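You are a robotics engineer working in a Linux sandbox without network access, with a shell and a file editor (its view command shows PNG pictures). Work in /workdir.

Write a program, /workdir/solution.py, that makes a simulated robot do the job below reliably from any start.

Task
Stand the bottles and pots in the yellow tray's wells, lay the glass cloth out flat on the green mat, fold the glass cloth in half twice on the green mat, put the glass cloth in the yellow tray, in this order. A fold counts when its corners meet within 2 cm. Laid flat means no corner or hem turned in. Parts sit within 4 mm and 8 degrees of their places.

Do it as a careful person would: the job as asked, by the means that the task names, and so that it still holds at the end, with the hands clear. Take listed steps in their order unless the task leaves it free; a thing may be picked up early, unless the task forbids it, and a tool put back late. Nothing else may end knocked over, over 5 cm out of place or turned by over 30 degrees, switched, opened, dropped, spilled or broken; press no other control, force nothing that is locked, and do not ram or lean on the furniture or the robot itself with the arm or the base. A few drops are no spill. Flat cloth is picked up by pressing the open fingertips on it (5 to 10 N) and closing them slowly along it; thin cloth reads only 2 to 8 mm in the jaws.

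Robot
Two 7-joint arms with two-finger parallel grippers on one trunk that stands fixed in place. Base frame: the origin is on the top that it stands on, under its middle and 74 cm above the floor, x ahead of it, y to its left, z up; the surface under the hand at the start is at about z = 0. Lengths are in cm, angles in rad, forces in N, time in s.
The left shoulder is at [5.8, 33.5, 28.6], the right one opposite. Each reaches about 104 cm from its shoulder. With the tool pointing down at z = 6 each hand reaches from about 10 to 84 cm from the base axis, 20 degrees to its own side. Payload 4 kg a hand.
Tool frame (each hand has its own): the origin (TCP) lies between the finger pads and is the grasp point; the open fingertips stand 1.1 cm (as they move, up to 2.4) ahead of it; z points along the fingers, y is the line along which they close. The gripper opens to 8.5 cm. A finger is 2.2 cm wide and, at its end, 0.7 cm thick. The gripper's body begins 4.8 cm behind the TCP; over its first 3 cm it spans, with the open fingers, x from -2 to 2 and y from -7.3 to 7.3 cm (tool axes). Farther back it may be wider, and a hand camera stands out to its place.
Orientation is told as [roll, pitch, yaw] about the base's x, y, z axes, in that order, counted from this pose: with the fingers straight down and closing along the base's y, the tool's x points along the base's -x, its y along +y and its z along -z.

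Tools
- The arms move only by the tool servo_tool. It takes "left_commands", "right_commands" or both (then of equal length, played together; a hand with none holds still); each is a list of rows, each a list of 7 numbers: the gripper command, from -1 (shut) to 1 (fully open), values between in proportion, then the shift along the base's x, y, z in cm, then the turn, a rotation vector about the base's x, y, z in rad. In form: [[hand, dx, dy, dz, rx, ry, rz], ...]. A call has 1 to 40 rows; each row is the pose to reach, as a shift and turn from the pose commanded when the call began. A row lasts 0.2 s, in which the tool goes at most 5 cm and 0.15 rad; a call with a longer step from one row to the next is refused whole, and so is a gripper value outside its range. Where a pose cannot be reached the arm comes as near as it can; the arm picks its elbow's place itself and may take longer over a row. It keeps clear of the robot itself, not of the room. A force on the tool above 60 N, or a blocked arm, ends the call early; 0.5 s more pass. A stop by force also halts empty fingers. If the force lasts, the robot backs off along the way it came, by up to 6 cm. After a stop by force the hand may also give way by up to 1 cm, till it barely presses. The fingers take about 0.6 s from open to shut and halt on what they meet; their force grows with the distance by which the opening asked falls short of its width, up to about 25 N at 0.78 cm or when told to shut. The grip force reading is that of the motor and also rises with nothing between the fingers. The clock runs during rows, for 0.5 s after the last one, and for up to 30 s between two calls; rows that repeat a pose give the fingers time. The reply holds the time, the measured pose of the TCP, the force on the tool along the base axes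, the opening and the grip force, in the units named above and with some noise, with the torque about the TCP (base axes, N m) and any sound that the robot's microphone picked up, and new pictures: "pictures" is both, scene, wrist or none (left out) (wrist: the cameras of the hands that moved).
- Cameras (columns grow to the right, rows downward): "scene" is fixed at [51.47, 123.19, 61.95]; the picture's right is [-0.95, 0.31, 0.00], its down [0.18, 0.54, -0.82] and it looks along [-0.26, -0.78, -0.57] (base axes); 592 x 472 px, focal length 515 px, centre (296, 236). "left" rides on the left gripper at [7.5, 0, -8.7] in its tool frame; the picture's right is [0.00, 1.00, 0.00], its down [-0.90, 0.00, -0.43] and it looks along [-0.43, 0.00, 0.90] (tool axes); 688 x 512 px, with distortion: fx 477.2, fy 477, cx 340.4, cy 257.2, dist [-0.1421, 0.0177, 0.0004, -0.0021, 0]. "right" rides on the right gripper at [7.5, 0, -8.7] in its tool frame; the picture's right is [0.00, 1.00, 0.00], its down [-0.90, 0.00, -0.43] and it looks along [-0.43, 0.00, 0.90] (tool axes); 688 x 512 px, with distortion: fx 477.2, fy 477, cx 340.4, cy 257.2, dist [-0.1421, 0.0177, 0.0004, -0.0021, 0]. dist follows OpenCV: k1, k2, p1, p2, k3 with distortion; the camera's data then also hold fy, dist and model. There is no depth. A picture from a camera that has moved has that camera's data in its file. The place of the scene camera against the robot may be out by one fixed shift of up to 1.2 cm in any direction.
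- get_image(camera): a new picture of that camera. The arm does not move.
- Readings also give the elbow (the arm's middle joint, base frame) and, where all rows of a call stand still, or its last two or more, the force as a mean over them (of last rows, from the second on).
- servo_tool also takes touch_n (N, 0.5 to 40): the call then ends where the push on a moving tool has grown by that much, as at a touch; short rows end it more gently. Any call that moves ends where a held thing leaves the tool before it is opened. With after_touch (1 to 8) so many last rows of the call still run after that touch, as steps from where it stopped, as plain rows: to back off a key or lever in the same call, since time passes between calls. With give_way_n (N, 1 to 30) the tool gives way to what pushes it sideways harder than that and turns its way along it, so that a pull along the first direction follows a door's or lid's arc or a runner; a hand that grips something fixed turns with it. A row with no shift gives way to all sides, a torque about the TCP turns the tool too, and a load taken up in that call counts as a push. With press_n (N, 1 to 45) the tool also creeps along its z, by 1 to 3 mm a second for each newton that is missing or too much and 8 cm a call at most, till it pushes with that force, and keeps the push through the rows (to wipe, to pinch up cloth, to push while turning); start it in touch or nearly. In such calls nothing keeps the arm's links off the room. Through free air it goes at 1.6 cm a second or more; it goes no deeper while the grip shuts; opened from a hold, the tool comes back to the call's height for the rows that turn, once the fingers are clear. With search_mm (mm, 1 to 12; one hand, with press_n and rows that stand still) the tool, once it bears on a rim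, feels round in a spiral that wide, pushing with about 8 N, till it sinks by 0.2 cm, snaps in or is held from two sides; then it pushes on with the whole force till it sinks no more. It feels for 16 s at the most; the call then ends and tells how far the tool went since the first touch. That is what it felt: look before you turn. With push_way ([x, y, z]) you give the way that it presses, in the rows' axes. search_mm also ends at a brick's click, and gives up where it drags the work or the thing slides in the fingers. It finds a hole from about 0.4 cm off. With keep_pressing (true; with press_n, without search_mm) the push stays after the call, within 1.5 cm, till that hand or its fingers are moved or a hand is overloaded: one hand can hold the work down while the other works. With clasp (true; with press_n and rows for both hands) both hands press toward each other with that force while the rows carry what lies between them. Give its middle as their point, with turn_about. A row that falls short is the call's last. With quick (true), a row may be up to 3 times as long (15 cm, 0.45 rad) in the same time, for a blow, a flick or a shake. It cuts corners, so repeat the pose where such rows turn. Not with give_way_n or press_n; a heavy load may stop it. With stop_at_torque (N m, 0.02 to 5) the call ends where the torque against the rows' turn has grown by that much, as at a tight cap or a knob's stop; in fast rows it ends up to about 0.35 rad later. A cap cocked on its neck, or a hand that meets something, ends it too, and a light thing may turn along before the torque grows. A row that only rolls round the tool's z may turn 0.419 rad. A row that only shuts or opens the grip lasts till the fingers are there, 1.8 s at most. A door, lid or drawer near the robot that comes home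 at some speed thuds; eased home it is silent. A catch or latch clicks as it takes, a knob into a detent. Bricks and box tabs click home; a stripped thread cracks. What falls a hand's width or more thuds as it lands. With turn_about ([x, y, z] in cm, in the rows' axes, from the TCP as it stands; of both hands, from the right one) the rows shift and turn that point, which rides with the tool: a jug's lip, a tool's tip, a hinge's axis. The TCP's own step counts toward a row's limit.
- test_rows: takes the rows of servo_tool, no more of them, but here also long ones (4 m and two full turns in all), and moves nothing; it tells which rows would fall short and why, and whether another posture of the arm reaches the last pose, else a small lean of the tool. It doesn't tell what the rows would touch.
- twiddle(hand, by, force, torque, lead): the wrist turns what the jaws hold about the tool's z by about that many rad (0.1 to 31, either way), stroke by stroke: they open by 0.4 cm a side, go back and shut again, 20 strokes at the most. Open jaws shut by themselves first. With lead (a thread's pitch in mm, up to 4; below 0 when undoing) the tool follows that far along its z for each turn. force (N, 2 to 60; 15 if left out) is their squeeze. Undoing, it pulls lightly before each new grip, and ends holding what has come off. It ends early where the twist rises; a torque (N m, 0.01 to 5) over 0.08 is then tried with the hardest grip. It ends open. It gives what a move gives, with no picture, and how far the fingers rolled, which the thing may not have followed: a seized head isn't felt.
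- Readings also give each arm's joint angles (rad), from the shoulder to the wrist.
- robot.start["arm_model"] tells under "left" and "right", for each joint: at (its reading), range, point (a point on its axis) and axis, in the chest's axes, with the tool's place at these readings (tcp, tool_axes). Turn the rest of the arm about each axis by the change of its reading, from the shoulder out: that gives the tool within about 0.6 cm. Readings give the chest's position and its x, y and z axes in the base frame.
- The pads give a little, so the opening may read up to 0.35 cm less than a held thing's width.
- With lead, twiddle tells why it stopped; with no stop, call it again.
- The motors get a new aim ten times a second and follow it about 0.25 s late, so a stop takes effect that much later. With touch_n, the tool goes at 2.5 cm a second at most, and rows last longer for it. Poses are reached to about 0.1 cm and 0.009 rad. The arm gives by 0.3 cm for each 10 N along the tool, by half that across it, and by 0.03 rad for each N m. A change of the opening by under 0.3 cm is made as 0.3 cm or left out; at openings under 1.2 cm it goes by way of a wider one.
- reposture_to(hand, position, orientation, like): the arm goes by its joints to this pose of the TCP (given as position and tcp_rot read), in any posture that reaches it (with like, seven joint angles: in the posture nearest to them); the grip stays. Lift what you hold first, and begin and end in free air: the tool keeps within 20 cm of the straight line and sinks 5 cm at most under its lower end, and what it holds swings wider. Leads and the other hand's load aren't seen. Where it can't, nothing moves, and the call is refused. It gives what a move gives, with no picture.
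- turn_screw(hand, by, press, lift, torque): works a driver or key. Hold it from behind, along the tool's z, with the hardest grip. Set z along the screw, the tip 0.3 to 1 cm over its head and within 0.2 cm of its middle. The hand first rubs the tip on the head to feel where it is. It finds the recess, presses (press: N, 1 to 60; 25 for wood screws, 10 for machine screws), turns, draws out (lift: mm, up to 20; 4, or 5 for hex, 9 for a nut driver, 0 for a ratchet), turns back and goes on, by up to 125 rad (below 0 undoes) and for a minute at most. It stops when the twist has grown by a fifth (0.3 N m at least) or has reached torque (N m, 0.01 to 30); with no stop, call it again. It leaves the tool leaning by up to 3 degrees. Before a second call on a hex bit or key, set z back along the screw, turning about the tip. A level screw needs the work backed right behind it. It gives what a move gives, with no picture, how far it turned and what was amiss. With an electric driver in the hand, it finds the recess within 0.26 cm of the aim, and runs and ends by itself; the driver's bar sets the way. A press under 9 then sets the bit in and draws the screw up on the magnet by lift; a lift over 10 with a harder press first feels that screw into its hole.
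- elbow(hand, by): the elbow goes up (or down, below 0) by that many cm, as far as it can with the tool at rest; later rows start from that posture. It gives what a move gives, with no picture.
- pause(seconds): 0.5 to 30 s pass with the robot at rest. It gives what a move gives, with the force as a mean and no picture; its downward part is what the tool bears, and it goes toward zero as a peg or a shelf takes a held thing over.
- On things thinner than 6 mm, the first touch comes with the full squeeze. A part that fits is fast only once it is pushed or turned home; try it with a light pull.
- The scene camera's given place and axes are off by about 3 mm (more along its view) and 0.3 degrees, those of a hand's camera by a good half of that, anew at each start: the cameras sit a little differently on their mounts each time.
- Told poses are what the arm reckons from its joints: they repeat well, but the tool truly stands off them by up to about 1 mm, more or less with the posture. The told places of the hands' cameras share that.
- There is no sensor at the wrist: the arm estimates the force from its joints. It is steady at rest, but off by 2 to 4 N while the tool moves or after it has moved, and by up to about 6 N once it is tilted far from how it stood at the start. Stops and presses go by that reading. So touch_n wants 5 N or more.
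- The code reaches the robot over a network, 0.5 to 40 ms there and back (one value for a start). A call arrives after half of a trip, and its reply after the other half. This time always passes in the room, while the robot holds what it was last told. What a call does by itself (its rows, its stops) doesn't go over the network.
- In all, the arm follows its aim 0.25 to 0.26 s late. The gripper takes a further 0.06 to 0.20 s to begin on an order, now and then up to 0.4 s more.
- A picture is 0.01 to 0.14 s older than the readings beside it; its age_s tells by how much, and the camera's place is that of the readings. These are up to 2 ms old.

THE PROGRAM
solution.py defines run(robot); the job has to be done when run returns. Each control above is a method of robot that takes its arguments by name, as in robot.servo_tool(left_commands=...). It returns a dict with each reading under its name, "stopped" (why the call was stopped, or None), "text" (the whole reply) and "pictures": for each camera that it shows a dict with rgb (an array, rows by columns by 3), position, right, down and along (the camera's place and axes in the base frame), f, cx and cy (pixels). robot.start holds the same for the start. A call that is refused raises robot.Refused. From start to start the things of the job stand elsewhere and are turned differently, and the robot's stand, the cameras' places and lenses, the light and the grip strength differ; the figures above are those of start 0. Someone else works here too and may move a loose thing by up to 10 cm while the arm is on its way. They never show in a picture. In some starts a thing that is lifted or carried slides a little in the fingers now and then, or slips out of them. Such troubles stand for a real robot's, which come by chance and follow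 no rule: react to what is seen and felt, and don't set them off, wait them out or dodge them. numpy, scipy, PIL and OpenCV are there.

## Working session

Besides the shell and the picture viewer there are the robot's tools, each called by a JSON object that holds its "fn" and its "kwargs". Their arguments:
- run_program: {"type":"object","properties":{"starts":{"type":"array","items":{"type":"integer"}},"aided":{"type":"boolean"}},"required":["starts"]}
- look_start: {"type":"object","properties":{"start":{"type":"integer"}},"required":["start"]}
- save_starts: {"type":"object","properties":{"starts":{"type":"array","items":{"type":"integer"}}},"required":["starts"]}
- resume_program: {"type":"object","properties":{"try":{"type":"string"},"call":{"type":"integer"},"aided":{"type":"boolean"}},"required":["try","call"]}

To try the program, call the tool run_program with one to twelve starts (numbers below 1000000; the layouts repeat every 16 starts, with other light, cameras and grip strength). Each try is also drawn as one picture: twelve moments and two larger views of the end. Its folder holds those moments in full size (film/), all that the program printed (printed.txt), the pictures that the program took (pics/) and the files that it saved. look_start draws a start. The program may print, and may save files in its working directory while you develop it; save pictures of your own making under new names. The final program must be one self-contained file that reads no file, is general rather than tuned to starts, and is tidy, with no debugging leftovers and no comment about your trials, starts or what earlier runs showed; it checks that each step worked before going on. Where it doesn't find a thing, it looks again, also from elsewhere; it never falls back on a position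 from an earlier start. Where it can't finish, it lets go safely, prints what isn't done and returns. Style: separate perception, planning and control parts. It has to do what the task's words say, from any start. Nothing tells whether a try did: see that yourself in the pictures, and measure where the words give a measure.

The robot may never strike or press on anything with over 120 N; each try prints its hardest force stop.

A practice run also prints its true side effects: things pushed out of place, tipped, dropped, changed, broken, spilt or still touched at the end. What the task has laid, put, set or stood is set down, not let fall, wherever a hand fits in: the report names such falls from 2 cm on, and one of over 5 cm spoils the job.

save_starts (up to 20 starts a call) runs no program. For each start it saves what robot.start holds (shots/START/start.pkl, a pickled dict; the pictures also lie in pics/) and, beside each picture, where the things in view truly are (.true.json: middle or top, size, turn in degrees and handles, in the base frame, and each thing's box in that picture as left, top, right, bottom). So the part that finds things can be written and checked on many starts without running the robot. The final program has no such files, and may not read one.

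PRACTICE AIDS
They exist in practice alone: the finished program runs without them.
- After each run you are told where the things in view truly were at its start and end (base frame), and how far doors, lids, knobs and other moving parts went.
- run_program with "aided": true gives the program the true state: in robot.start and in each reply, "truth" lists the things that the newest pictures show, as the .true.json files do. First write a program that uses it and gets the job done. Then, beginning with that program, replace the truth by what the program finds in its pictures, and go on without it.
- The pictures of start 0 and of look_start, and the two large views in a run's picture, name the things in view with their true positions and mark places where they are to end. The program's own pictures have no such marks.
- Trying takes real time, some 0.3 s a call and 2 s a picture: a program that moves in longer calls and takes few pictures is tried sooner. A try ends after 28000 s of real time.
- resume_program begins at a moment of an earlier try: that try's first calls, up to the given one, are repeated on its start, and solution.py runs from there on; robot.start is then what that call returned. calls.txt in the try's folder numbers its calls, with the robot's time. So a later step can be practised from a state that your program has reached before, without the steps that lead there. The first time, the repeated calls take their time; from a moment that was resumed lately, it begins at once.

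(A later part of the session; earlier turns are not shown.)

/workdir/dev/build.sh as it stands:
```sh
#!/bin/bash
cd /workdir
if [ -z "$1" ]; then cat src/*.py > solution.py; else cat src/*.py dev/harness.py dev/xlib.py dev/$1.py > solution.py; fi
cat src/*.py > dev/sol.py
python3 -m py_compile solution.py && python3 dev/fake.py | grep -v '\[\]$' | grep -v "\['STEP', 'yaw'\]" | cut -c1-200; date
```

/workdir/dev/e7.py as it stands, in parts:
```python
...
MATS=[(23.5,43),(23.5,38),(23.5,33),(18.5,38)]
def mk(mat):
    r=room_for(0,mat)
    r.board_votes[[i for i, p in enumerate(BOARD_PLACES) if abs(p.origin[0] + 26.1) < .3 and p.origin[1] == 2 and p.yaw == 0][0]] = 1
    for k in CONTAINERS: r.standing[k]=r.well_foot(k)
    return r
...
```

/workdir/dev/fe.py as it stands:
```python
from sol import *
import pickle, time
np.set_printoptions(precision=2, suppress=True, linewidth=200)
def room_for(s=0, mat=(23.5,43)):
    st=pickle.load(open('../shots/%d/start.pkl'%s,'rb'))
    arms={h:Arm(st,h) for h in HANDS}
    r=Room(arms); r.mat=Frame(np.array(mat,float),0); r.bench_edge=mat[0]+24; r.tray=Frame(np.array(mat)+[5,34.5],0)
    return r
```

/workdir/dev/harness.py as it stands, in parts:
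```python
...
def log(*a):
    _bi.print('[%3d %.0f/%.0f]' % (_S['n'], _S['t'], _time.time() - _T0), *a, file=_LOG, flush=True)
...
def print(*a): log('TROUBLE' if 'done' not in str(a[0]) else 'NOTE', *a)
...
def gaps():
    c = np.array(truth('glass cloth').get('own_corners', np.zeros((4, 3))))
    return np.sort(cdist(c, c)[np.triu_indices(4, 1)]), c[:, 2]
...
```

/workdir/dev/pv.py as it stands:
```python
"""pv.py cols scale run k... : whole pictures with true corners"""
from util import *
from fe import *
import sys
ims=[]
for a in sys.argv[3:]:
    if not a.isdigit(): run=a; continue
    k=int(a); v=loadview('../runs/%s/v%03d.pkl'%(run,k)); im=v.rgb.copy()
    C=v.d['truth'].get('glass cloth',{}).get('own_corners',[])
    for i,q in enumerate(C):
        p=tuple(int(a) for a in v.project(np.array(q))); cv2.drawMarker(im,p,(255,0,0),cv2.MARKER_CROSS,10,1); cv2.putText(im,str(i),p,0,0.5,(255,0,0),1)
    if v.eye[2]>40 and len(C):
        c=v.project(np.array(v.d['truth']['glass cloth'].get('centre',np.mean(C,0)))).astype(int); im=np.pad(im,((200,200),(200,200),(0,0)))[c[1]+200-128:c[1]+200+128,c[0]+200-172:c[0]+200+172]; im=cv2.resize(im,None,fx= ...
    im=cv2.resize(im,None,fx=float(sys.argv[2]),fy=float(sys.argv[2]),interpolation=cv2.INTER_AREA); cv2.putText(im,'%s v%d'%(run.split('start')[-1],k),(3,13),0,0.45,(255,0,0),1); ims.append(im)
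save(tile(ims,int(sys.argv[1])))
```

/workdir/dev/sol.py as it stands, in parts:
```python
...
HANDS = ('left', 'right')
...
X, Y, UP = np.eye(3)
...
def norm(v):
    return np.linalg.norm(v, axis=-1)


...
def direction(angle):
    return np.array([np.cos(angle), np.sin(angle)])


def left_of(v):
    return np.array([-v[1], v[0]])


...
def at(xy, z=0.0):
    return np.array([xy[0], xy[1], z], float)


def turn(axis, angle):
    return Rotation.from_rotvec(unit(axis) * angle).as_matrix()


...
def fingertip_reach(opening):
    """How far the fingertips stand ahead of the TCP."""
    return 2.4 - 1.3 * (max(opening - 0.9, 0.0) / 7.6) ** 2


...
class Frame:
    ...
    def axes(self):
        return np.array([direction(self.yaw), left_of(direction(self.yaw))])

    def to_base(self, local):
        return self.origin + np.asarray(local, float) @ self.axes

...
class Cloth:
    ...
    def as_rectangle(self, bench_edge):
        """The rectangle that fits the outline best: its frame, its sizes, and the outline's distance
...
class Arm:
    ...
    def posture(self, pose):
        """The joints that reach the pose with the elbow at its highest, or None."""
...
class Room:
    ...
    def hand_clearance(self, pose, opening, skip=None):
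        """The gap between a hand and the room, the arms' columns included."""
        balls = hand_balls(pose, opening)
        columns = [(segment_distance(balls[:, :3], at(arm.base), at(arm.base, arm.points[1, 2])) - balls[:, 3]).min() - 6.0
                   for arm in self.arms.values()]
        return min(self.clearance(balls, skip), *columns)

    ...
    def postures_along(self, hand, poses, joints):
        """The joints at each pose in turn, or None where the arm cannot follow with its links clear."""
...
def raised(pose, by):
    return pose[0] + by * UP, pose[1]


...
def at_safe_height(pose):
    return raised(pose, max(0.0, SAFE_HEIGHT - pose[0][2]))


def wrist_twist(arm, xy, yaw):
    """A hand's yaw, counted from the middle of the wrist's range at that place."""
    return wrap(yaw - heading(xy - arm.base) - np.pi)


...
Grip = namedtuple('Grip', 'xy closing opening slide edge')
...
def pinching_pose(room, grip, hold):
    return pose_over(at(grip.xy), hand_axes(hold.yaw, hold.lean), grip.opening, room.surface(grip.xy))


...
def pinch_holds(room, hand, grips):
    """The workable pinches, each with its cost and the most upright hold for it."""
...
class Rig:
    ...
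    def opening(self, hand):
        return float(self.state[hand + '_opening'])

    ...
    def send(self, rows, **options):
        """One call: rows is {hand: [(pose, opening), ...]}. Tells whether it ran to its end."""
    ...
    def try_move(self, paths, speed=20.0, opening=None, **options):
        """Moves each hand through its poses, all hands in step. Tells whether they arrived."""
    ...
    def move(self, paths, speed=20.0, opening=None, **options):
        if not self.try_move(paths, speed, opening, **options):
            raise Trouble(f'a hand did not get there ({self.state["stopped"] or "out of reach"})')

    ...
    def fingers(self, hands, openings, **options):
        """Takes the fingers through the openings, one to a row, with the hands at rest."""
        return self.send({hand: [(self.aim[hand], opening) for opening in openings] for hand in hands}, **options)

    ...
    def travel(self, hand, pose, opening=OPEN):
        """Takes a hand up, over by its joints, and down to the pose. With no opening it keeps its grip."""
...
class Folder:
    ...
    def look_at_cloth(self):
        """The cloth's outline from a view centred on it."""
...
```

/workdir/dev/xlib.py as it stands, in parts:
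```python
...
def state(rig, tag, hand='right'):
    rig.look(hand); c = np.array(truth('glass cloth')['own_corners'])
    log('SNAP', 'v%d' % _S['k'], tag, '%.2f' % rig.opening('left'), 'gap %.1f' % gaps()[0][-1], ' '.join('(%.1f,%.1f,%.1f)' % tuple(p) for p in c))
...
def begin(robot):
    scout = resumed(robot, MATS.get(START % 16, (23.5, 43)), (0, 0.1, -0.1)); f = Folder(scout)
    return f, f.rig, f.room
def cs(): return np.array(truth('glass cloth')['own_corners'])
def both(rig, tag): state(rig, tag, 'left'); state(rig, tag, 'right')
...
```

```bash
cd /workdir; cat src/40_planning.py
```

```text
# ======================================================================================
# Planning: the arms, the room, and ways through it
# ======================================================================================

SAFE_HEIGHT = 20.0


def fill_box(low, high, radius):
    """Balls (rows of x, y, z, radius) that fill a box."""
    ticks = [np.linspace(a + radius, b - radius, max(1, int(np.ceil((b - a) / radius)) - 1)) for a, b in zip(low, high)]
    centres = np.stack(np.meshgrid(*ticks), -1).reshape(-1, 3)
    return np.c_[centres, np.full(len(centres), radius)]


def fill_rod(a, b, radius):
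    centres = np.linspace(a, b, int(norm(np.subtract(b, a)) / 2.5) + 2)
    return np.c_[centres, np.full(len(centres), radius)]


def placed(balls, pose):
    return np.c_[pose[0] + balls[:, :3] @ pose[1].T, balls[:, 3]]


def gap_between(some, others):
    return (cdist(some[:, :3], others[:, :3]) - some[:, 3:] - others[:, 3]).min()


def finger_balls(opening):
    """The fingers and their links, in the tool frame."""
    inner, tip = opening / 2, fingertip_reach(opening)
    one = np.vstack([fill_box((-1.15, inner - 0.05, tip - 4.0), (1.15, inner + 0.85, tip + 0.05), 0.45),
                     fill_box((-1.0, inner + 0.2, tip - 4.0), (1.0, inner + 1.6, tip - 1.6), 0.7),
                     fill_box((-1.9, inner - 0.2, tip - 6.4), (1.9, inner + 2.8, tip - 3.9), 0.9)])
    return np.vstack([one, one * [1, -1, 1, 1]])


HAND_BODY = np.vstack([fill_box((-2, -7.3, -9.0), (2, 7.3, -4.8), 1.5),
                       fill_box((3, -2.4, -12.5), (10.2, 2.4, -7.0), 1.5),
                       fill_box((3, -4.8, -20.0), (10.2, 4.8, -14.5), 2.0),
                       fill_box((-7, -2.5, -12.5), (-3, 2.5, -8.0), 1.5),
                       fill_rod((0, 0, -11.5), (0, 0, -31.0), 4.7)])


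def hand_balls(pose, opening):
    return placed(np.vstack([finger_balls(opening), HAND_BODY]), pose)


class Arm:
    """The kinematics of one arm."""

    def __init__(self, start, hand):
        model = start['arm_model'][hand]
        chest, origin = np.array(start['chest axes'], float).T, np.array(start['chest position'], float)
        self.low, self.high = np.array(model['range']).T + [[0.03], [-0.03]]
        self.points = np.array(model['point']) @ chest.T + origin
        self.pivots = np.array([unit(a) for a in model['axis']]) @ chest.T
        self.tool = (chest @ model['tcp'] + origin, nearest_rotation(chest @ np.array(model['tool_axes']).T))
        self.tool, self.points, self.pivots = self.forward(-np.array(model['at']))
        self.base = self.points[0, :2]

    def forward(self, joints):
        """The tool's pose, and a point on each joint's axis with that axis."""
        axes, shift = np.eye(3), np.zeros(3)
        points, pivots = np.zeros((7, 3)), np.zeros((7, 3))
        for i, step in enumerate(Rotation.from_rotvec(self.pivots * np.asarray(joints)[:, None]).as_matrix()):
            points[i], pivots[i] = axes @ self.points[i] + shift, axes @ self.pivots[i]
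            axes = axes @ step
            shift = points[i] - axes @ self.points[i]
        return (axes @ self.tool[0] + shift, axes @ self.tool[1]), points, pivots

    def follow(self, pose, joints):
        """The joints near the given ones that reach the pose, or None."""
        joints = np.array(joints, float)
        for _ in range(15):
            (position, axes), points, pivots = self.forward(joints)
            error = np.r_[(pose[0] - position) / 30, turn_between(axes, pose[1])]
            if norm(error) < 2e-3:
                return joints
            jacobian = np.vstack([np.cross(pivots, position - points).T / 30, pivots.T]) * [1, 1, 0.3, 1, 1, 1, 1]
            step = jacobian.T @ np.linalg.solve(jacobian @ jacobian.T + 1e-3 * np.eye(6), error)
            step[2] *= 0.3
            joints = np.clip(joints + step * min(1, 0.4 / np.abs(step).max()), self.low, self.high)
        return None

    def posture(self, pose):
        """The joints that reach the pose with the elbow at its highest, or None."""
        upper, lower = norm(self.points[3] - self.points[1]), norm(self.points[5] - self.points[3])
        span = pose[0] - pose[1][:, 2] * norm(self.tool[0] - self.points[5]) - at(self.base, self.points[1, 2])
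        bend = (span @ span - upper ** 2 - lower ** 2) / (2 * upper * lower)
        if not np.cos(self.high[3]) < bend < 0.97:
            return None
        elbow = np.arccos(bend)
        shoulder = np.arctan2(norm(span[:2]), span[2]) - np.arctan2(lower * np.sin(elbow), upper + lower * bend)
        joints = np.array([heading(span) * np.sign(self.pivots[0, 2]), shoulder, 0, elbow, 0, 0, 0])
        (_, axes), _, pivots = self.forward(joints)
        wrist = nearest_rotation(np.column_stack([np.cross(pivots[5], pivots[4]), pivots[5], pivots[4]]))
        a, b, c = Rotation.from_matrix(wrist.T @ pose[1] @ axes.T @ wrist).as_euler('ZYZ')
        if abs(a) > np.pi / 2:
            a, b, c = wrap(a + np.pi), -b, wrap(c + np.pi)
        joints[4:] = a, b, c * np.sign(pivots[6] @ pivots[4])
        if np.any(joints < self.low) or np.any(joints > self.high):
            return None
        return self.follow(pose, joints)

    def column_balls(self):
        return fill_rod(at(self.base, 1.0), at(self.base, self.points[1, 2]), 4.9)

    def link_balls(self, joints):
        points = self.forward(joints)[1]
        return np.vstack([fill_rod(points[1], points[3], 5.6), fill_rod(points[3], points[5], 5.2)])

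    def balls(self, joints, opening):
        return np.vstack([self.link_balls(joints), hand_balls(self.forward(joints)[0], opening)])


class Room:
    """What is known of the bench and the things on it, as room to keep clear of."""

    def __init__(self, arms):
        self.arms = arms
        self.mat = None
        self.bench_edge = None
        self.board_votes = np.zeros(len(BOARD_PLACES))
        self.tray = None
        self.cloth = None
        self.standing = {}   # container: (x, y, z) of its foot

    def surface(self, xy):
        return MAT_TOP if np.abs(self.mat.to_local(xy)).max() < MAT_SIDE / 2 else 0.0

    def well_foot(self, kind):
        return at(self.tray.to_base(kind.well_at), TRAY_FLOOR)

    def fixed_distance(self, p):
        """Distance from the camera pole between the arms, and from the wall and the instruction
        board behind the mat."""
        pole = segment_distance(p, (0, 0, 8), (-13, 0, 75)) - 2.2
        foot = np.maximum(segment_distance(p[..., :2], (-0.5, 0), (-10, 0)) - 5.8, p[..., 2] - 11)
        if self.mat is None:
            return np.minimum(pole, foot)
        local, z = self.mat.to_local(p), p[..., 2]
        ahead, aside = np.moveaxis(BOARD_PLACES[np.argmax(self.board_votes)].to_local(local), -1, 0)
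        board = np.maximum.reduce([(ahead - 0.5) * np.sin(BOARD_SLOPE) + z * np.cos(BOARD_SLOPE),
                                   np.abs(aside) - BOARD_WIDTH / 2 - 1, z - BOARD_HEIGHT])
        return np.minimum.reduce([pole, foot, board, local[..., 0] + 48.5])

    def on_bench(self, xy):
        free = self.fixed_distance(np.concatenate([xy, np.zeros_like(xy[..., :1])], -1)) > 0
        if self.tray is not None:
            free &= box_distance(self.tray.to_local(xy), TRAY_SIZE / 2) > 0
        return free & (xy[..., 0] < self.bench_edge)

    def cloth_ground(self, xy):
        ahead, aside = np.moveaxis(self.mat.to_local(xy), -1, 0)
        return (xy[..., 0] < self.bench_edge - 0.3) & (ahead > -MAT_SIDE / 2) & (aside < 47) & (norm(xy) > 7)

    def clearance(self, balls, skip=None):
        p, gaps = balls[:, :3], []
        if self.tray is not None:
            local = self.tray.to_local(p)
            gaps.append(np.maximum(box_distance(np.c_[local, p[:, 2]], np.r_[TRAY_SIZE / 2, TRAY_TOP - 0.6]),
                                   -box_distance(local - RECESS_AT, RECESS_SIDE / 2)))
        for kind, foot in self.standing.items():
            if kind is not skip:
                off = norm(p[:, :2] - foot[:2])
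                for radius, top in ((kind.radius, kind.shoulder + 0.4), (kind.cap_radius, kind.height)):
                    gaps.append(box_distance(np.c_[off, p[:, 2] - foot[2]], (radius, top)))
        return float((np.minimum.reduce(gaps + [self.fixed_distance(p)]) - balls[:, 3]).min())

    def hand_clearance(self, pose, opening, skip=None):
        """The gap between a hand and the room, the arms' columns included."""
        balls = hand_balls(pose, opening)
        columns = [(segment_distance(balls[:, :3], at(arm.base), at(arm.base, arm.points[1, 2])) - balls[:, 3]).min() - 6.0
                   for arm in self.arms.values()]
        return min(self.clearance(balls, skip), *columns)

    def swing_is_clear(self, hand, start, end, other_arm):
        """Whether the straight way between two postures keeps well off everything."""
        for joints in np.linspace(start, end, 3 + int(np.abs(end - start).max() / 0.15))[1:-1]:
            balls = self.arms[hand].balls(joints, OPEN)
            if self.clearance(balls) < 1.5 or (balls[:, 2] - balls[:, 3]).min() < 9 or gap_between(balls, other_arm) < 0:
                return False
        return True

    def postures_along(self, hand, poses, joints):
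        """The joints at each pose in turn, or None where the arm cannot follow with its links clear."""
        arm, postures = self.arms[hand], []
        for pose in poses:
            joints = None if joints is None else arm.follow(pose, joints)
            if joints is None or abs(joints[2]) > 1.0 or self.clearance(arm.link_balls(joints)) < 2:
                return None
            postures.append(joints)
        return postures

    def can_follow(self, hand, poses):
        return self.postures_along(hand, poses, self.arms[hand].posture(poses[0])) is not None

    def arms_apart(self, postures, opening):
        return gap_between(*(self.arms[hand].balls(postures[hand], opening) for hand in HANDS))


def between(start, end, step=3.0, step_turn=0.25):
    """Poses along the straight way from one pose to another, the first left out."""
    spin = turn_between(start[1], end[1])
    count = max(1, int(np.ceil(max(norm(end[0] - start[0]) / step, norm(spin) / step_turn))))
    return [(start[0] + s * (end[0] - start[0]), Rotation.from_rotvec(s * spin).as_matrix() @ start[1])
            for s in np.arange(1, count + 1) / count]


def raised(pose, by):
    return pose[0] + by * UP, pose[1]


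def backed(pose, by):
    return pose[0] - by * pose[1][:, 2], pose[1]


def at_safe_height(pose):
    return raised(pose, max(0.0, SAFE_HEIGHT - pose[0][2]))


def wrist_twist(arm, xy, yaw):
    """A hand's yaw, counted from the middle of the wrist's range at that place."""
    return wrap(yaw - heading(xy - arm.base) - np.pi)


# ======================================================================================
# Planning: bottles and pots
# ======================================================================================

Hold = namedtuple('Hold', 'yaw lean')


def holding_pose(kind, foot, hold):
    """The tool's pose when it holds a container that stands at foot."""
    axes = hand_axes(hold.yaw, hold.lean)
    ahead = fingertip_reach(kind.grip_width) - 1.25 + 0.9 * abs(np.sin(hold.lean))
    return foot + kind.grip_height * UP - ahead * axes[:, 2], axes


def best_hold(room, hand, kind, foot, lean, opening, enough):
    """The roomiest hold with that lean on a container at foot, with its cost, or None."""
    arm, found = room.arms[hand], []
    for yaw in room.tray.yaw + np.arange(24) * np.pi / 12:
        twist, pose = abs(wrist_twist(arm, foot[:2], yaw)), holding_pose(kind, foot, Hold(yaw, lean))
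        if twist < 2.5 and arm.posture(pose) is not None:
            gap = min(room.hand_clearance(backed(pose, by), opening, kind) for by in (0, 2, 5, 11))
            if gap > 0.13 * enough:
                found.append((2 * max(0, enough - gap) + 0.3 * twist, Hold(yaw, lean)))
    for cost, hold in sorted(found):
        pose = holding_pose(kind, foot, hold)
        over = backed(pose, 11)
        if room.can_follow(hand, between(at_safe_height(over), over) + between(over, raised(pose, -0.5))):
            return cost, hold
    return None


def plan_put(room, hand, kind, goal, lean):
    return best_hold(room, hand, kind, goal, lean, kind.grip_width + 1.2, 0.8)


def plan_holds(room, hand, kind, foot, goal):
    """How to take a container, and how to hold it at its goal: (take, put, opening) or None."""
    plans = []
    for lean in (0.0, -0.25, 0.25, -0.45, 0.45, -0.6, -0.8):
        put = plan_put(room, hand, kind, goal, lean)
        for spare in (3.0, 1.6):
            opening = min(OPEN, kind.grip_width + spare)
            take = put and best_hold(room, hand, kind, foot, lean, opening, 2.0)
            if take and plan_carry(room, hand, kind, foot, take[1], goal + 4 * UP, put[1]):
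                plans.append((take[0] + put[0] + 4 * abs(lean) + 0.3 * (3 - spare), take[1], put[1], opening))
                if take[0] < 0.8:
                    break
        if plans and min(plans)[0] < 1.3 + 4 * abs(lean):
            break
    return min(plans)[1:] if plans else None


def plan_carry(room, hand, kind, start, take, end, put):
    """Poses that take an upright container round the arm's column from start to end (its foot),
    no higher than the things on the way ask for."""
    arm = room.arms[hand]
    (near, far), angles = [norm(p[:2] - arm.base) for p in (start, end)], [heading(p[:2] - arm.base) for p in (start, end)]
    twists = wrist_twist(arm, start[:2], take.yaw), wrist_twist(arm, end[:2], put.yaw)
    count = int(max(abs(angles[1] - angles[0]) * 35 + abs(far - near), 14 * abs(twists[1] - twists[0])) / 2.5) + 3
    for bulge in (0, 6, 12, 20):
        spots, holds, heights = [], [], []
        for s in np.linspace(0, 1, count):
            angle = angles[0] + s * (angles[1] - angles[0])
            spots.append(arm.base + direction(angle) * (near + s * (far - near) + bulge * np.sin(np.pi * s) ** 0.7))
            holds.append(Hold(angle + np.pi + twists[0] + s * (twists[1] - twists[0]), take.lean))
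            for z in np.arange(1.5, 16):
                foot = at(spots[-1], z)
                load = np.c_[np.linspace(foot, foot + kind.height * UP, 4) + kind.radius * UP, np.full(4, kind.radius)]
                load[0] = (*(foot + 0.6 * kind.radius * UP), 1.2 * kind.radius)
                over_cloth = room.cloth is not None and z < 7.5 and room.cloth.distance(spots[-1]) < 3 + kind.radius
                if not over_cloth and room.clearance(load, kind) > 0.4 and \
                        room.hand_clearance(holding_pose(kind, foot, holds[-1]), kind.grip_width, kind) > 1.0:
                    break
            heights.append(z)
        heights = [max(h - 1.5 * max(0, abs(i - k) - 1) for k, h in enumerate(heights)) for i in range(count)]
        heights[-1] = max(heights[-1], end[2])
        poses = [holding_pose(kind, at(xy, z), hold) for xy, z, hold in zip(spots, heights, holds)]
        if room.can_follow(hand, poses):
            return poses
    return None
```

```bash
cd /workdir; cat dev/e7.py dev/fl.sh dev/fl.py dev/ed.py; tail -5 runs/042*/log.txt | cut -c1-250
```

```text
from fe import *
MATS=[(23.5,43),(23.5,38),(23.5,33),(18.5,38)]
def mk(mat):
    r=room_for(0,mat)
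    r.board_votes[[i for i, p in enumerate(BOARD_PLACES) if abs(p.origin[0] + 26.1) < .3 and p.origin[1] == 2 and p.yaw == 0][0]] = 1
    for k in CONTAINERS: r.standing[k]=r.well_foot(k)
    return r
def rect(centre,yaw,size=(31.2,31.2)):
    c=Frame(np.array(centre,float),yaw).to_base(np.array(size)/2*[(-1,-1),(1,-1),(1,1),(-1,1)])
    b=np.vstack([np.linspace(c[i],c[(i+1)%4],200,endpoint=False) for i in range(4)])
    return Cloth(b,np.ones(len(b),bool))
def show(name,plan,t):
    if not plan: print('  ',name,'NONE %.1fs'%(time.time()-t)); return
    print('  ',name,plan[1].origin,'%.2f'%plan[1].yaw,{h[0]:'%s c%.2f lean%.2f end%s'%(p.grip.xy,heading(p.grip.closing),p.hold.lean,p.poses[-1][1][:2,2]) for h,p in plan[0].items()},'%.1fs'%(time.time()-t))
if __name__=='__main__':
  for mat in MATS:
    r=mk(mat); print(mat)
    r.cloth=c=rect((30,mat[1]-35),0.3); t=time.time(); p=plan_spreading(r,hem_pickups(c)); show('hem',p,t)
    r.cloth=c=rect(p[1].to_base((15.6,0)),0.05); t=time.time(); p2=plan_spreading(r,hem_pickups(c)); show('again',p2,t)
    t=time.time(); p=plan_first_fold(r,c.as_rectangle(r.bench_edge)); show('f1',p,t)
    if not p: continue
    r.cloth=c=rect(p[1].to_base((6.6,0)),0.03,(15.8,31.4)); t=time.time(); p=plan_second_fold(r,c.as_rectangle(r.bench_edge),-direction(p[1].yaw)); show('f2',p,t)
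    if not p: continue
    r.cloth=c=rect(p[1].to_base((6,0)),0.03,(15.8,15.9)); t=time.time(); p=plan_stow(r,c.as_rectangle(r.bench_edge),-direction(p[1].yaw)); show('stow',p,t)
#!/bin/bash
# fl.sh run cols scale [sed selection]: film of the SNAPs
cd /workdir/dev; grep "SNAP\|Trace\|Error\|TROUBLE\|GAPS" ../runs/$1/log.txt | cut -d']' -f2- | cut -c1-170 | awk '{k=$3; if (k!=p || $1!="SNAP") print; p=k}'
python3 pv.py $2 $3 $1 $(grep -o "SNAP v[0-9]*" ../runs/$1/log.txt | sed 's/SNAP v//' | sed -n "${4:-p}")
"""fl.py run: compact fold log"""
import sys,re,glob
for run in sorted(glob.glob('/workdir/runs/'+sys.argv[1])):
  on='-a' in sys.argv; print(run.split('/')[-1])
  for l in open(run+'/log.txt'):
    on=on or 'NOTE flat' in l or ('BEGUN' in l and '[  0' in l)
    if not on or 'look_closely' in l or 'PICKUP' in l or 'find_tray' in l: continue
    l=re.sub(r'array\(|\)(?=[,\)])|^\[\s*|/\d+\]','',l.rstrip()); l=re.sub(r'\s+',' ',l); l=l.replace('], [',' | ').replace(', ',',').replace('[','').replace(']','')
    print(' ',l[:210])
def sub(f,a,b):
    s=open(f).read(); assert s.count(a)>=1,(f,a); open(f,'w').write(s.replace(a,b,1))
def cut(f,a,b,new):
    s=open(f).read(); i=s.index(a); j=s.index(b,i) if b else len(s); open(f,'w').write(s[:i]+new+s[j:])
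HD,GE,PE,CP,PL,P,CT,JC,J,H,X=['/workdir/'+f for f in ('src/10_head.py','src/20_geometry.py','src/30_perception.py','src/35_cloth_perception.py','src/40_planning.py','src/50_cloth_planning.py','src/60_control.py','src/70_job_containers.py','src/80_job_cloth.py','dev/harness.py','dev/xlib.py')]
[ 49 579/165] SNAP v25 unpinched 5.83 gap 4.5 (42.6,29.3,1.0) (39.4,27.9,3.8) (39.6,26.7,0.5) (40.4,28.3,0.4)
[ 50 579/166] SNAP v26 unpinched 5.83 gap 4.5 (42.6,29.3,1.0) (39.4,27.9,3.8) (39.6,26.7,0.5) (40.4,28.3,0.4)
[ 52 580/171] SNAP v27 free 5.83 gap 4.6 (42.6,29.3,1.0) (39.3,27.9,3.9) (39.6,26.7,0.5) (40.4,28.3,0.4)
[ 53 580/172] SNAP v28 free 5.83 gap 4.6 (42.6,29.3,1.0) (39.3,27.9,3.9) (39.6,26.7,0.5) (40.4,28.3,0.4)
[ 53 580/172] GAPS (array([1.79, 2.49, 3.62, 3.69, 4.  , 4.61]), array([1. , 3.9, 0.5, 0.4]))
```

```bash
cd /workdir/dev; cat > e11.py <<'EOF'
from e7 import *
def aimed(u, elevation, side=1):
    z = at(direction(u) * np.cos(elevation), -np.sin(elevation)); x = side * at(left_of(direction(u)))
    return np.column_stack([x, np.cross(z, x), z])
def tips_at(spot, axes, opening=0.0): return np.asarray(spot, float) - fingertip_reach(opening) * axes[:, 2], axes
def page(hand, r, yc, e, side, total=np.pi):
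    s = 1 if hand == 'right' else -1
    xe = r.bench_edge + 2.3; y = yc - s * 5; A = aimed(s * np.pi / 2, e, side)
    poses = [at_safe_height(tips_at((xe, y - 5 * s, 0), A)), tips_at((xe, y - 5 * s, 10), A), tips_at((xe, y - 5 * s, -0.5), A), tips_at((xe, y, -0.5), A)]
    for t in np.linspace(0, 1, 15)[1:]:
        B = A @ turn(UP, -s * total * t)
        poses.append(tips_at((xe - 14.2 * (1 - np.cos(np.pi * t)), y, 12 * np.sin(np.pi * t) + 1.0 * t), B))
    poses.append((poses[-1][0] + [0, -5 * s, 1], poses[-1][1]))
    j0 = r.arms[hand].posture(poses[0])
    js = r.postures_along(hand, poses, j0)
    return None if not js else 'j7 %.1f..%.1f j6 %.2f j5 %.1f j3 %.1f clr %.1f' % (js[0][6], js[-1][6], max(abs(j[5]) for j in js), max(abs(j[4]) for j in js), max(abs(j[2]) for j in js), min(r.hand_clearance(p, 3) for p in poses))
for mat in MATS:
    r = mk(mat); print(mat)
    for yc in (mat[1] - 12, mat[1] - 8, mat[1] - 4):
        for e in (0.6, 0.8):
            print('  ', yc, e, [[page(h, r, yc, e, side) for side in (1, -1)] for h in HANDS])
EOF
python3 e11.py
```

```text
(23.5, 43)
   31 0.6 [[None, 'j7 -2.2..1.4 j6 1.64 j5 0.8 j3 0.1 clr 5.8'], ['j7 -2.6..1.6 j6 1.13 j5 2.7 j3 0.1 clr 9.5', None]]
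   31 0.8 [[None, 'j7 -2.3..1.4 j6 1.50 j5 0.7 j3 0.1 clr 6.9'], [None, None]]
   35 0.6 [[None, 'j7 -2.2..1.4 j6 1.72 j5 0.7 j3 0.1 clr 3.7'], ['j7 -2.7..1.5 j6 1.03 j5 2.7 j3 0.1 clr 8.2', None]]
   35 0.8 [[None, 'j7 -2.3..1.4 j6 1.57 j5 0.7 j3 0.1 clr 7.9'], [None, None]]
   39 0.6 [[None, 'j7 -2.3..1.4 j6 1.80 j5 0.7 j3 0.1 clr 1.7'], ['j7 -2.8..1.4 j6 0.93 j5 2.7 j3 0.1 clr 5.4', None]]
   39 0.8 [[None, 'j7 -2.3..1.3 j6 1.64 j5 0.6 j3 0.1 clr 5.2'], [None, None]]
(23.5, 38)
   26 0.6 [[None, 'j7 -2.2..1.5 j6 1.55 j5 0.9 j3 0.1 clr 4.8'], ['j7 -2.5..1.7 j6 1.26 j5 2.6 j3 0.1 clr 9.7', None]]
   26 0.8 [[None, 'j7 -2.3..1.5 j6 1.41 j5 0.8 j3 0.1 clr 3.8'], ['j7 -2.9..1.5 j6 0.81 j5 2.6 j3 0.1 clr 10.1', None]]
   30 0.6 [[None, 'j7 -2.2..1.4 j6 1.62 j5 0.8 j3 0.1 clr 3.7'], ['j7 -2.6..1.6 j6 1.16 j5 2.7 j3 0.1 clr 10.0', None]]
   30 0.8 [[None, 'j7 -2.3..1.4 j6 1.48 j5 0.7 j3 0.1 clr 6.2'], [None, None]]
   34 0.6 [[None, 'j7 -2.2..1.4 j6 1.70 j5 0.7 j3 0.1 clr 1.7'], ['j7 -2.7..1.5 j6 1.06 j5 2.7 j3 0.1 clr 8.6', None]]
   34 0.8 [[None, 'j7 -2.3..1.4 j6 1.55 j5 0.7 j3 0.1 clr 5.2'], [None, None]]
(23.5, 33)
   21 0.6 [[None, 'j7 -2.2..1.6 j6 1.47 j5 0.9 j3 0.1 clr 2.6'], [None, None]]
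   21 0.8 [[None, None], ['j7 -2.8..1.7 j6 0.93 j5 2.6 j3 0.1 clr 9.1', None]]
   25 0.6 [[None, 'j7 -2.2..1.5 j6 1.53 j5 0.9 j3 0.1 clr 3.7'], ['j7 -2.5..1.7 j6 1.29 j5 2.6 j3 0.1 clr 9.4', None]]
   25 0.8 [[None, 'j7 -2.3..1.5 j6 1.40 j5 0.8 j3 0.1 clr 3.4'], ['j7 -2.9..1.6 j6 0.83 j5 2.6 j3 0.1 clr 9.8', None]]
   29 0.6 [[None, 'j7 -2.2..1.4 j6 1.60 j5 0.8 j3 0.1 clr 1.7'], ['j7 -2.6..1.6 j6 1.19 j5 2.7 j3 0.1 clr 10.4', None]]
   29 0.8 [[None, 'j7 -2.3..1.4 j6 1.46 j5 0.8 j3 0.1 clr 5.2'], ['j7 -3.0..1.5 j6 0.75 j5 2.6 j3 0.1 clr 10.3', None]]
(18.5, 38)
   26 0.6 [[None, 'j7 -2.1..1.5 j6 1.51 j5 0.8 j3 0.1 clr 1.1'], [None, None]]
   26 0.8 [[None, None], ['j7 -2.9..1.5 j6 0.89 j5 2.7 j3 0.1 clr 5.6', None]]
   30 0.6 [[None, 'j7 -2.1..1.4 j6 1.58 j5 0.8 j3 0.1 clr 3.3'], ['j7 -2.5..1.6 j6 1.25 j5 2.8 j3 0.1 clr 5.7', None]]
   30 0.8 [[None, 'j7 -2.2..1.4 j6 1.44 j5 0.7 j3 0.1 clr 2.9'], ['j7 -2.9..1.4 j6 0.78 j5 2.7 j3 0.1 clr 5.5', None]]
   34 0.6 [[None, 'j7 -2.1..1.4 j6 1.66 j5 0.7 j3 0.1 clr 1.7'], ['j7 -2.5..1.5 j6 1.12 j5 2.8 j3 0.1 clr 3.8', None]]
   34 0.8 [[None, 'j7 -2.2..1.4 j6 1.51 j5 0.7 j3 0.1 clr 4.4'], [None, None]]
```

```bash
cd /workdir/dev; cat > x14.py <<'EOF'
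def run(robot):
    try: strip_tests(robot)
    except Exception: log(_tb.format_exc())
def drag(f, press_at, closing, legs, opening=7.0, force=4):
    """legs: [(xy, angle)] of the press point"""
    rig, room = f.rig, f.room
    _, grip, hold = min(pinch_holds(room, 'left', [Grip(press_at, closing, opening, 0.0, None)]), key=lambda o: o[0] + abs(wrist_twist(room.arms['left'], press_at, o[2].yaw + legs[-1][1] / 2)) * 0.3)
    down = pinching_pose(room, grip, hold)
    rig.travel('left', raised(down, 4), opening); rig.try_move({'left': [raised(down, 0.6)]}, speed=5, touch_n=8)
    keys = np.array([[*press_at, 0]] + [[*xy, a] for xy, a in legs])
    steps = np.vstack([keys[:1]] * 3 + [np.linspace(a, b, 2 + int(max(norm(b[:2] - a[:2]) / 1.0, abs(b[2] - a[2]) / 0.08)))[1:] for a, b in zip(keys, keys[1:])] + [keys[-1:]])
    p, a = rig.aim['left']; log('GAPS rows', len(steps))
    rig.send({'left': [((at(s[:2], p[2]) + turn(UP, s[2]) @ at(p[:2] - press_at), turn(UP, s[2]) @ a), opening) for s in steps]}, press_n=force, push_way=[0, 0, -1])
    rig.move({'left': [raised(rig.aim['left'], 5)]}, speed=8)
def strip_tests(robot):
    f, rig, room = begin(robot); f.folds = 1; f.expected = np.array([35., 39.])
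    cloth = f.look_at_cloth(); shape = cloth.as_rectangle(room.bench_edge); F = shape.frame; state(rig, 'start', 'left')
    yc = 33; a = np.pi / 2 - F.yaw
    drag(f, F.origin, F.axes[1], [((30, 39), 0), ((30, 39), a)])
    f.expected = np.array([30., 39.]); cloth = f.look_at_cloth(); state(rig, 'turned', 'left'); shape = cloth.as_rectangle(room.bench_edge); F = shape.frame
    drag(f, F.to_base((3, 0)), F.axes[1], [((room.bench_edge + 4 - shape.size[0] / 2 + 3, yc), -F.yaw)])
    f.expected = np.array([35., yc]); cloth = f.look_at_cloth(); state(rig, 'slid', 'left')
    C = cs(); front = C[np.argsort(C[:, 0])[2:]]; back = C[np.argsort(C[:, 0])[:2]]
    e = 0.6; xe = room.bench_edge + 2.3; y_open = front[:, 1].mean(); ys = {'left': y_open - 3, 'right': y_open - 15.7 + 3}; S = {'left': -1, 'right': 1}
    A = {h: aimed(S[h] * np.pi / 2, e, S[h]) for h in HANDS}
    for h in HANDS: rig.travel(h, tips_at((xe, ys[h] - 6 * S[h], 8), A[h]), 7.0)
    both(rig, 'over')
    rig.move({h: [tips_at((xe, ys[h] - 6 * S[h], -0.5), A[h])] for h in HANDS}, speed=6, touch_n=12); both(rig, 'before')
    rig.move({h: [tips_at((xe, ys[h], -0.5), A[h])] for h in HANDS}, speed=4, touch_n=12); both(rig, 'in')
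    rig.fingers(HANDS, [5, 3, 1.5, 0, 0, 0]); both(rig, 'shut'); log('GAPS openings', [rig.opening(h) for h in HANDS])
    end = back[:, 0].mean() + 1.7; R = (xe - end) / 2
    for k, t in enumerate(np.linspace(0, 1, 13)[1:]):
        rig.move({h: [tips_at((xe - R * (1 - np.cos(np.pi * t)), ys[h], 11 * np.sin(np.pi * t) + 1.2 * t), A[h] @ turn(UP, -S[h] * np.pi * t))] for h in HANDS}, speed=10)
        if k % 3 == 2: both(rig, 't%.2f' % t)
    rig.fingers(HANDS, [1.2, 1.6, 1.6]); both(rig, 'opened')
    rig.move({h: [(rig.aim[h][0] + [0, -5 * S[h], 0.5], rig.aim[h][1])] for h in HANDS}, speed=4); both(rig, 'out')
    rig.move({h: [raised(rig.aim[h], 8)] for h in HANDS}, speed=8); both(rig, 'free'); log('GAPS', gaps())
    f.expected = np.array([27., yc]); cloth = f.look_at_cloth(); state(rig, 'end', 'left')
EOF
./build.sh x14
```

```text
unused: ['do_cloth', 'filmed', 'scene', 'side_camera', 'slerp', 'swivel', 'tb', 'variant', 'watcher']
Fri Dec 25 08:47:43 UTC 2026
```

{"fn": "resume_program", "kwargs": {"try": "039_start2", "call": 251, "aided": true}}

```text
start 2: the program ran to its end; ended at 639 s after 82 calls; force stops 0; side effects: none; picture: runs/043_start2/film.png
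truly, at the start (base frame, cm): resin bottle middle [13.8, 9.3, 4.1], turned -88.0 degrees; hardener bottle middle [3.1, 69.5, 3.3], turned -111.0 degrees; pigment pot middle [7.8, 8.1, 2.1], turned -157.0 degrees; gel coat pot middle [1.6, 77.3, 2.4], turned -120.0 degrees; glass cloth middle [27.0, 3.9, 1.7], its own corners [[19.3, 1.9, 2.7], [23.3, 13.7, 0.3], [24.7, 9.7, 1.8], [35.5, -8.6, 0.1]], 29% lying open; green mat top [23.5, 43.0, 0.3], turned -90.0 degrees; yellow tray top [32.1, 77.5, 0.4], turned -90.0 degrees; shackle pack middle [28.5, -15.0, 0.8], turned 5.0 degrees; brown mailer right inner wall middle [32.0, -26.6, 0.2], turned to 0.0 degrees (shut 90.0, open 0.0); yellow tray middle [28.5, 77.5, 1.2], turned 90.0 degrees; brown mailer right wall top middle [32.0, -30.0, 0.2], turned to 0.0 degrees (shut 90.0, open 0.0)
truly, at the end (base frame, cm): resin bottle middle [18.1, 69.5, 4.5], turned 15.0 degrees; hardener bottle middle [18.1, 74.5, 3.7], turned -126.0 degrees; pigment pot middle [18.1, 79.0, 2.5], turned 22.0 degrees; gel coat pot middle [18.1, 84.8, 2.8], turned -135.0 degrees; glass cloth middle [25.6, 38.0, 0.7], its own corners [[19.0, 46.7, 0.4], [19.8, 46.4, 1.3], [19.9, 46.3, 1.4], [19.2, 46.7, 0.4]], 27% lying open; green mat top [23.5, 43.0, 0.3], turned -90.0 degrees; yellow tray top [32.5, 77.4, 0.4], turned -90.0 degrees; brown mailer front wall middle [40.5, -46.0, 0.2], turned to 0.0 degrees (shut 90.0, open 0.0); brown mailer middle [32.0, -46.0, 0.2], turned 90.0 degrees; brown mailer right front ear middle [40.4, -34.6, 0.2], turned to -0.0 degrees (shut 90.0, open 0.0); brown mailer left front ear middle [40.4, -57.4, 0.2], turned to -0.0 degrees (shut 90.0, open 0.0); brown mailer right outer wall middle [32.0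, -33.5, 0.2], turned to -0.0 degrees (shut 90.0, open 0.0); brown mailer back wall middle [23.4, -46.0, 0.2], turned to -0.0 degrees (shut 90.0, open 0.0); brown mailer left outer wall middle [32.0, -58.5, 0.2], turned to -0.0 degrees (shut 90.0, open 0.0); brown mailer right wall top middle [32.0, -30.0, 0.2], turned to 0.0 degrees (shut 90.0, open 0.0); brown mailer right back ear middle [23.6, -34.6, 0.2], turned to 0.0 degrees (shut 90.0, open 0.0)
truly, parts that move: brown mailer right inner wall turns from 90 (shut) to 0 (open) degrees: 0 at the start, 0 to 0 on the way, 0 at the end; brown mailer right wall top turns from 90 (shut) to 0 (open) degrees: 0 at the start, 0 to 0 on the way, 0 at the end; brown mailer front wall turns from 90 (shut) to 0 (open) degrees: 0 at the start, 0 to 0 on the way, 0 at the end; brown mailer right front ear turns from 90 (shut) to 0 (open) degrees: -0 at the start, -0 to -0 on the way, -0 at the end; brown mailer left front ear turns from 90 (shut) to 0 (open) degrees: -0 at the start, -0 to -0 on the way, -0 at the end; brown mailer right outer wall turns from 90 (shut) to 0 (open) degrees: -0 at the start, -0 to -0 on the way, -0 at the end; brown mailer back wall turns from 90 (shut) to 0 (open) degrees: -0 at the start, -0 to -0 on the way, -0 at the end; brown mailer left outer wall turns from 90 (shut) to 0 (open) degrees: -0 at the start, -0 to -0 on the way, -0 at the end
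```

```bash
cd /workdir/dev; ./fl.sh 043_start2 6 0.42; grep look_at_cloth ../runs/043_start2/log.txt | cut -c1-200
```

```text
 SNAP v2 start 8.51 gap 31.7 (42.7,55.2,0.8) (42.3,24.1,1.5) (42.6,23.5,0.4) (42.8,54.8,0.4)
 GAPS rows 30
 SNAP v4 turned 8.51 gap 31.6 (14.2,49.1,0.8) (45.1,47.7,1.5) (45.8,47.8,0.4) (14.5,49.3,0.4)
 GAPS rows 14
 SNAP v6 slid 8.51 gap 31.4 (18.0,43.3,0.8) (48.9,42.7,1.1) (49.4,43.0,-0.1) (18.3,43.5,0.4)
 SNAP v7 over 7.05 gap 31.4 (18.0,43.3,0.8) (48.9,42.7,1.1) (49.4,43.0,-0.1) (18.3,43.5,0.4)
 SNAP v9 before 7.05 gap 31.4 (18.0,43.3,0.8) (48.9,42.7,1.1) (49.4,43.0,-0.1) (18.3,43.5,0.4)
 SNAP v11 in 7.05 gap 31.4 (18.0,43.3,0.8) (48.9,42.7,1.1) (49.4,43.0,-0.1) (18.3,43.5,0.4)
 SNAP v13 shut 0.15 gap 30.8 (18.7,43.0,0.8) (49.5,42.8,1.7) (49.5,42.4,1.4) (19.0,43.1,0.4)
 GAPS openings [0.15, 0.21]
 SNAP v15 t0.25 0.15 gap 28.0 (18.7,43.0,0.8) (45.0,42.7,9.9) (45.2,42.3,9.8) (19.0,43.2,0.4)
 SNAP v17 t0.50 0.15 gap 20.3 (18.8,43.0,0.8) (34.7,43.1,13.0) (34.8,42.8,13.2) (19.1,43.2,0.4)
 SNAP v19 t0.75 0.15 gap 11.4 (18.8,43.0,0.8) (24.6,43.2,10.2) (24.3,43.0,10.5) (19.1,43.2,0.4)
 SNAP v21 t1.00 0.15 gap 3.3 (18.7,43.1,0.4) (20.6,42.8,3.1) (19.9,42.7,3.1) (19.0,43.2,0.4)
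 SNAP v23 opened 1.60 gap 2.8 (18.8,43.1,1.1) (20.3,42.9,2.9) (19.8,42.7,2.9) (19.1,43.3,0.4)
 SNAP v25 out 1.56 gap 1.6 (19.0,46.7,0.4) (19.9,46.3,1.6) (19.8,46.2,1.6) (19.2,46.7,0.4)
 SNAP v27 free 1.56 gap 1.4 (19.0,46.7,0.4) (19.8,46.4,1.3) (19.9,46.3,1.4) (19.2,46.7,0.4)
 GAPS (array([0.17, 0.2 , 1.12, 1.24, 1.28, 1.4 ]), array([0.4, 1.3, 1.4, 0.4]))
 SNAP v30 end 8.47 gap 1.4 (19.0,46.7,0.4) (19.8,46.4,1.3) (19.9,46.3,1.4) (19.2,46.7,0.4)
[  2 517/3] look_at_cloth () -> cloth ('v1', 504, 4, '(F([35.22 39.03] -0.010), [15.84 31.86], 0.29, [0.11 0.35 0.35 0.32])', (0.5, [[42.7, 55.2, 0.8], [42.3, 24.1, 1.5], [42.6, 23.5, 0.4], [42.8, 54.
[ 13 540/43] look_at_cloth () -> cloth ('v3', 507, 4, '(F([29.83 40.63] -0.041), [32.04 15.86], 0.31, [0.32 0.29 0.35 0.32])', (0.51, [[14.2, 49.1, 0.8], [45.1, 47.7, 1.5], [45.8, 47.8, 0.4], [14.5, 4
[ 23 558/68] look_at_cloth () -> cloth ('v5', 466, 2, '(F([33.02 35.2 ] -0.018), [30.43 15.89], 0.19, [0.29 0.14 0.09 0.31])', (0.52, [[18.0, 43.3, 0.8], [48.9, 42.7, 1.1], [49.4, 43.0, -0.1], [18.3, 
[ 81 637/222] look_at_cloth () -> cloth ('v29', 257, 4, '(F([25.74 37.35] -0.165), [16.07 16.04], 0.15, [0.21 0.25 0.24 0.24])', (0.27, [[19.0, 46.7, 0.4], [19.8, 46.4, 1.3], [19.9, 46.3, 1.4], [19.2,
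```

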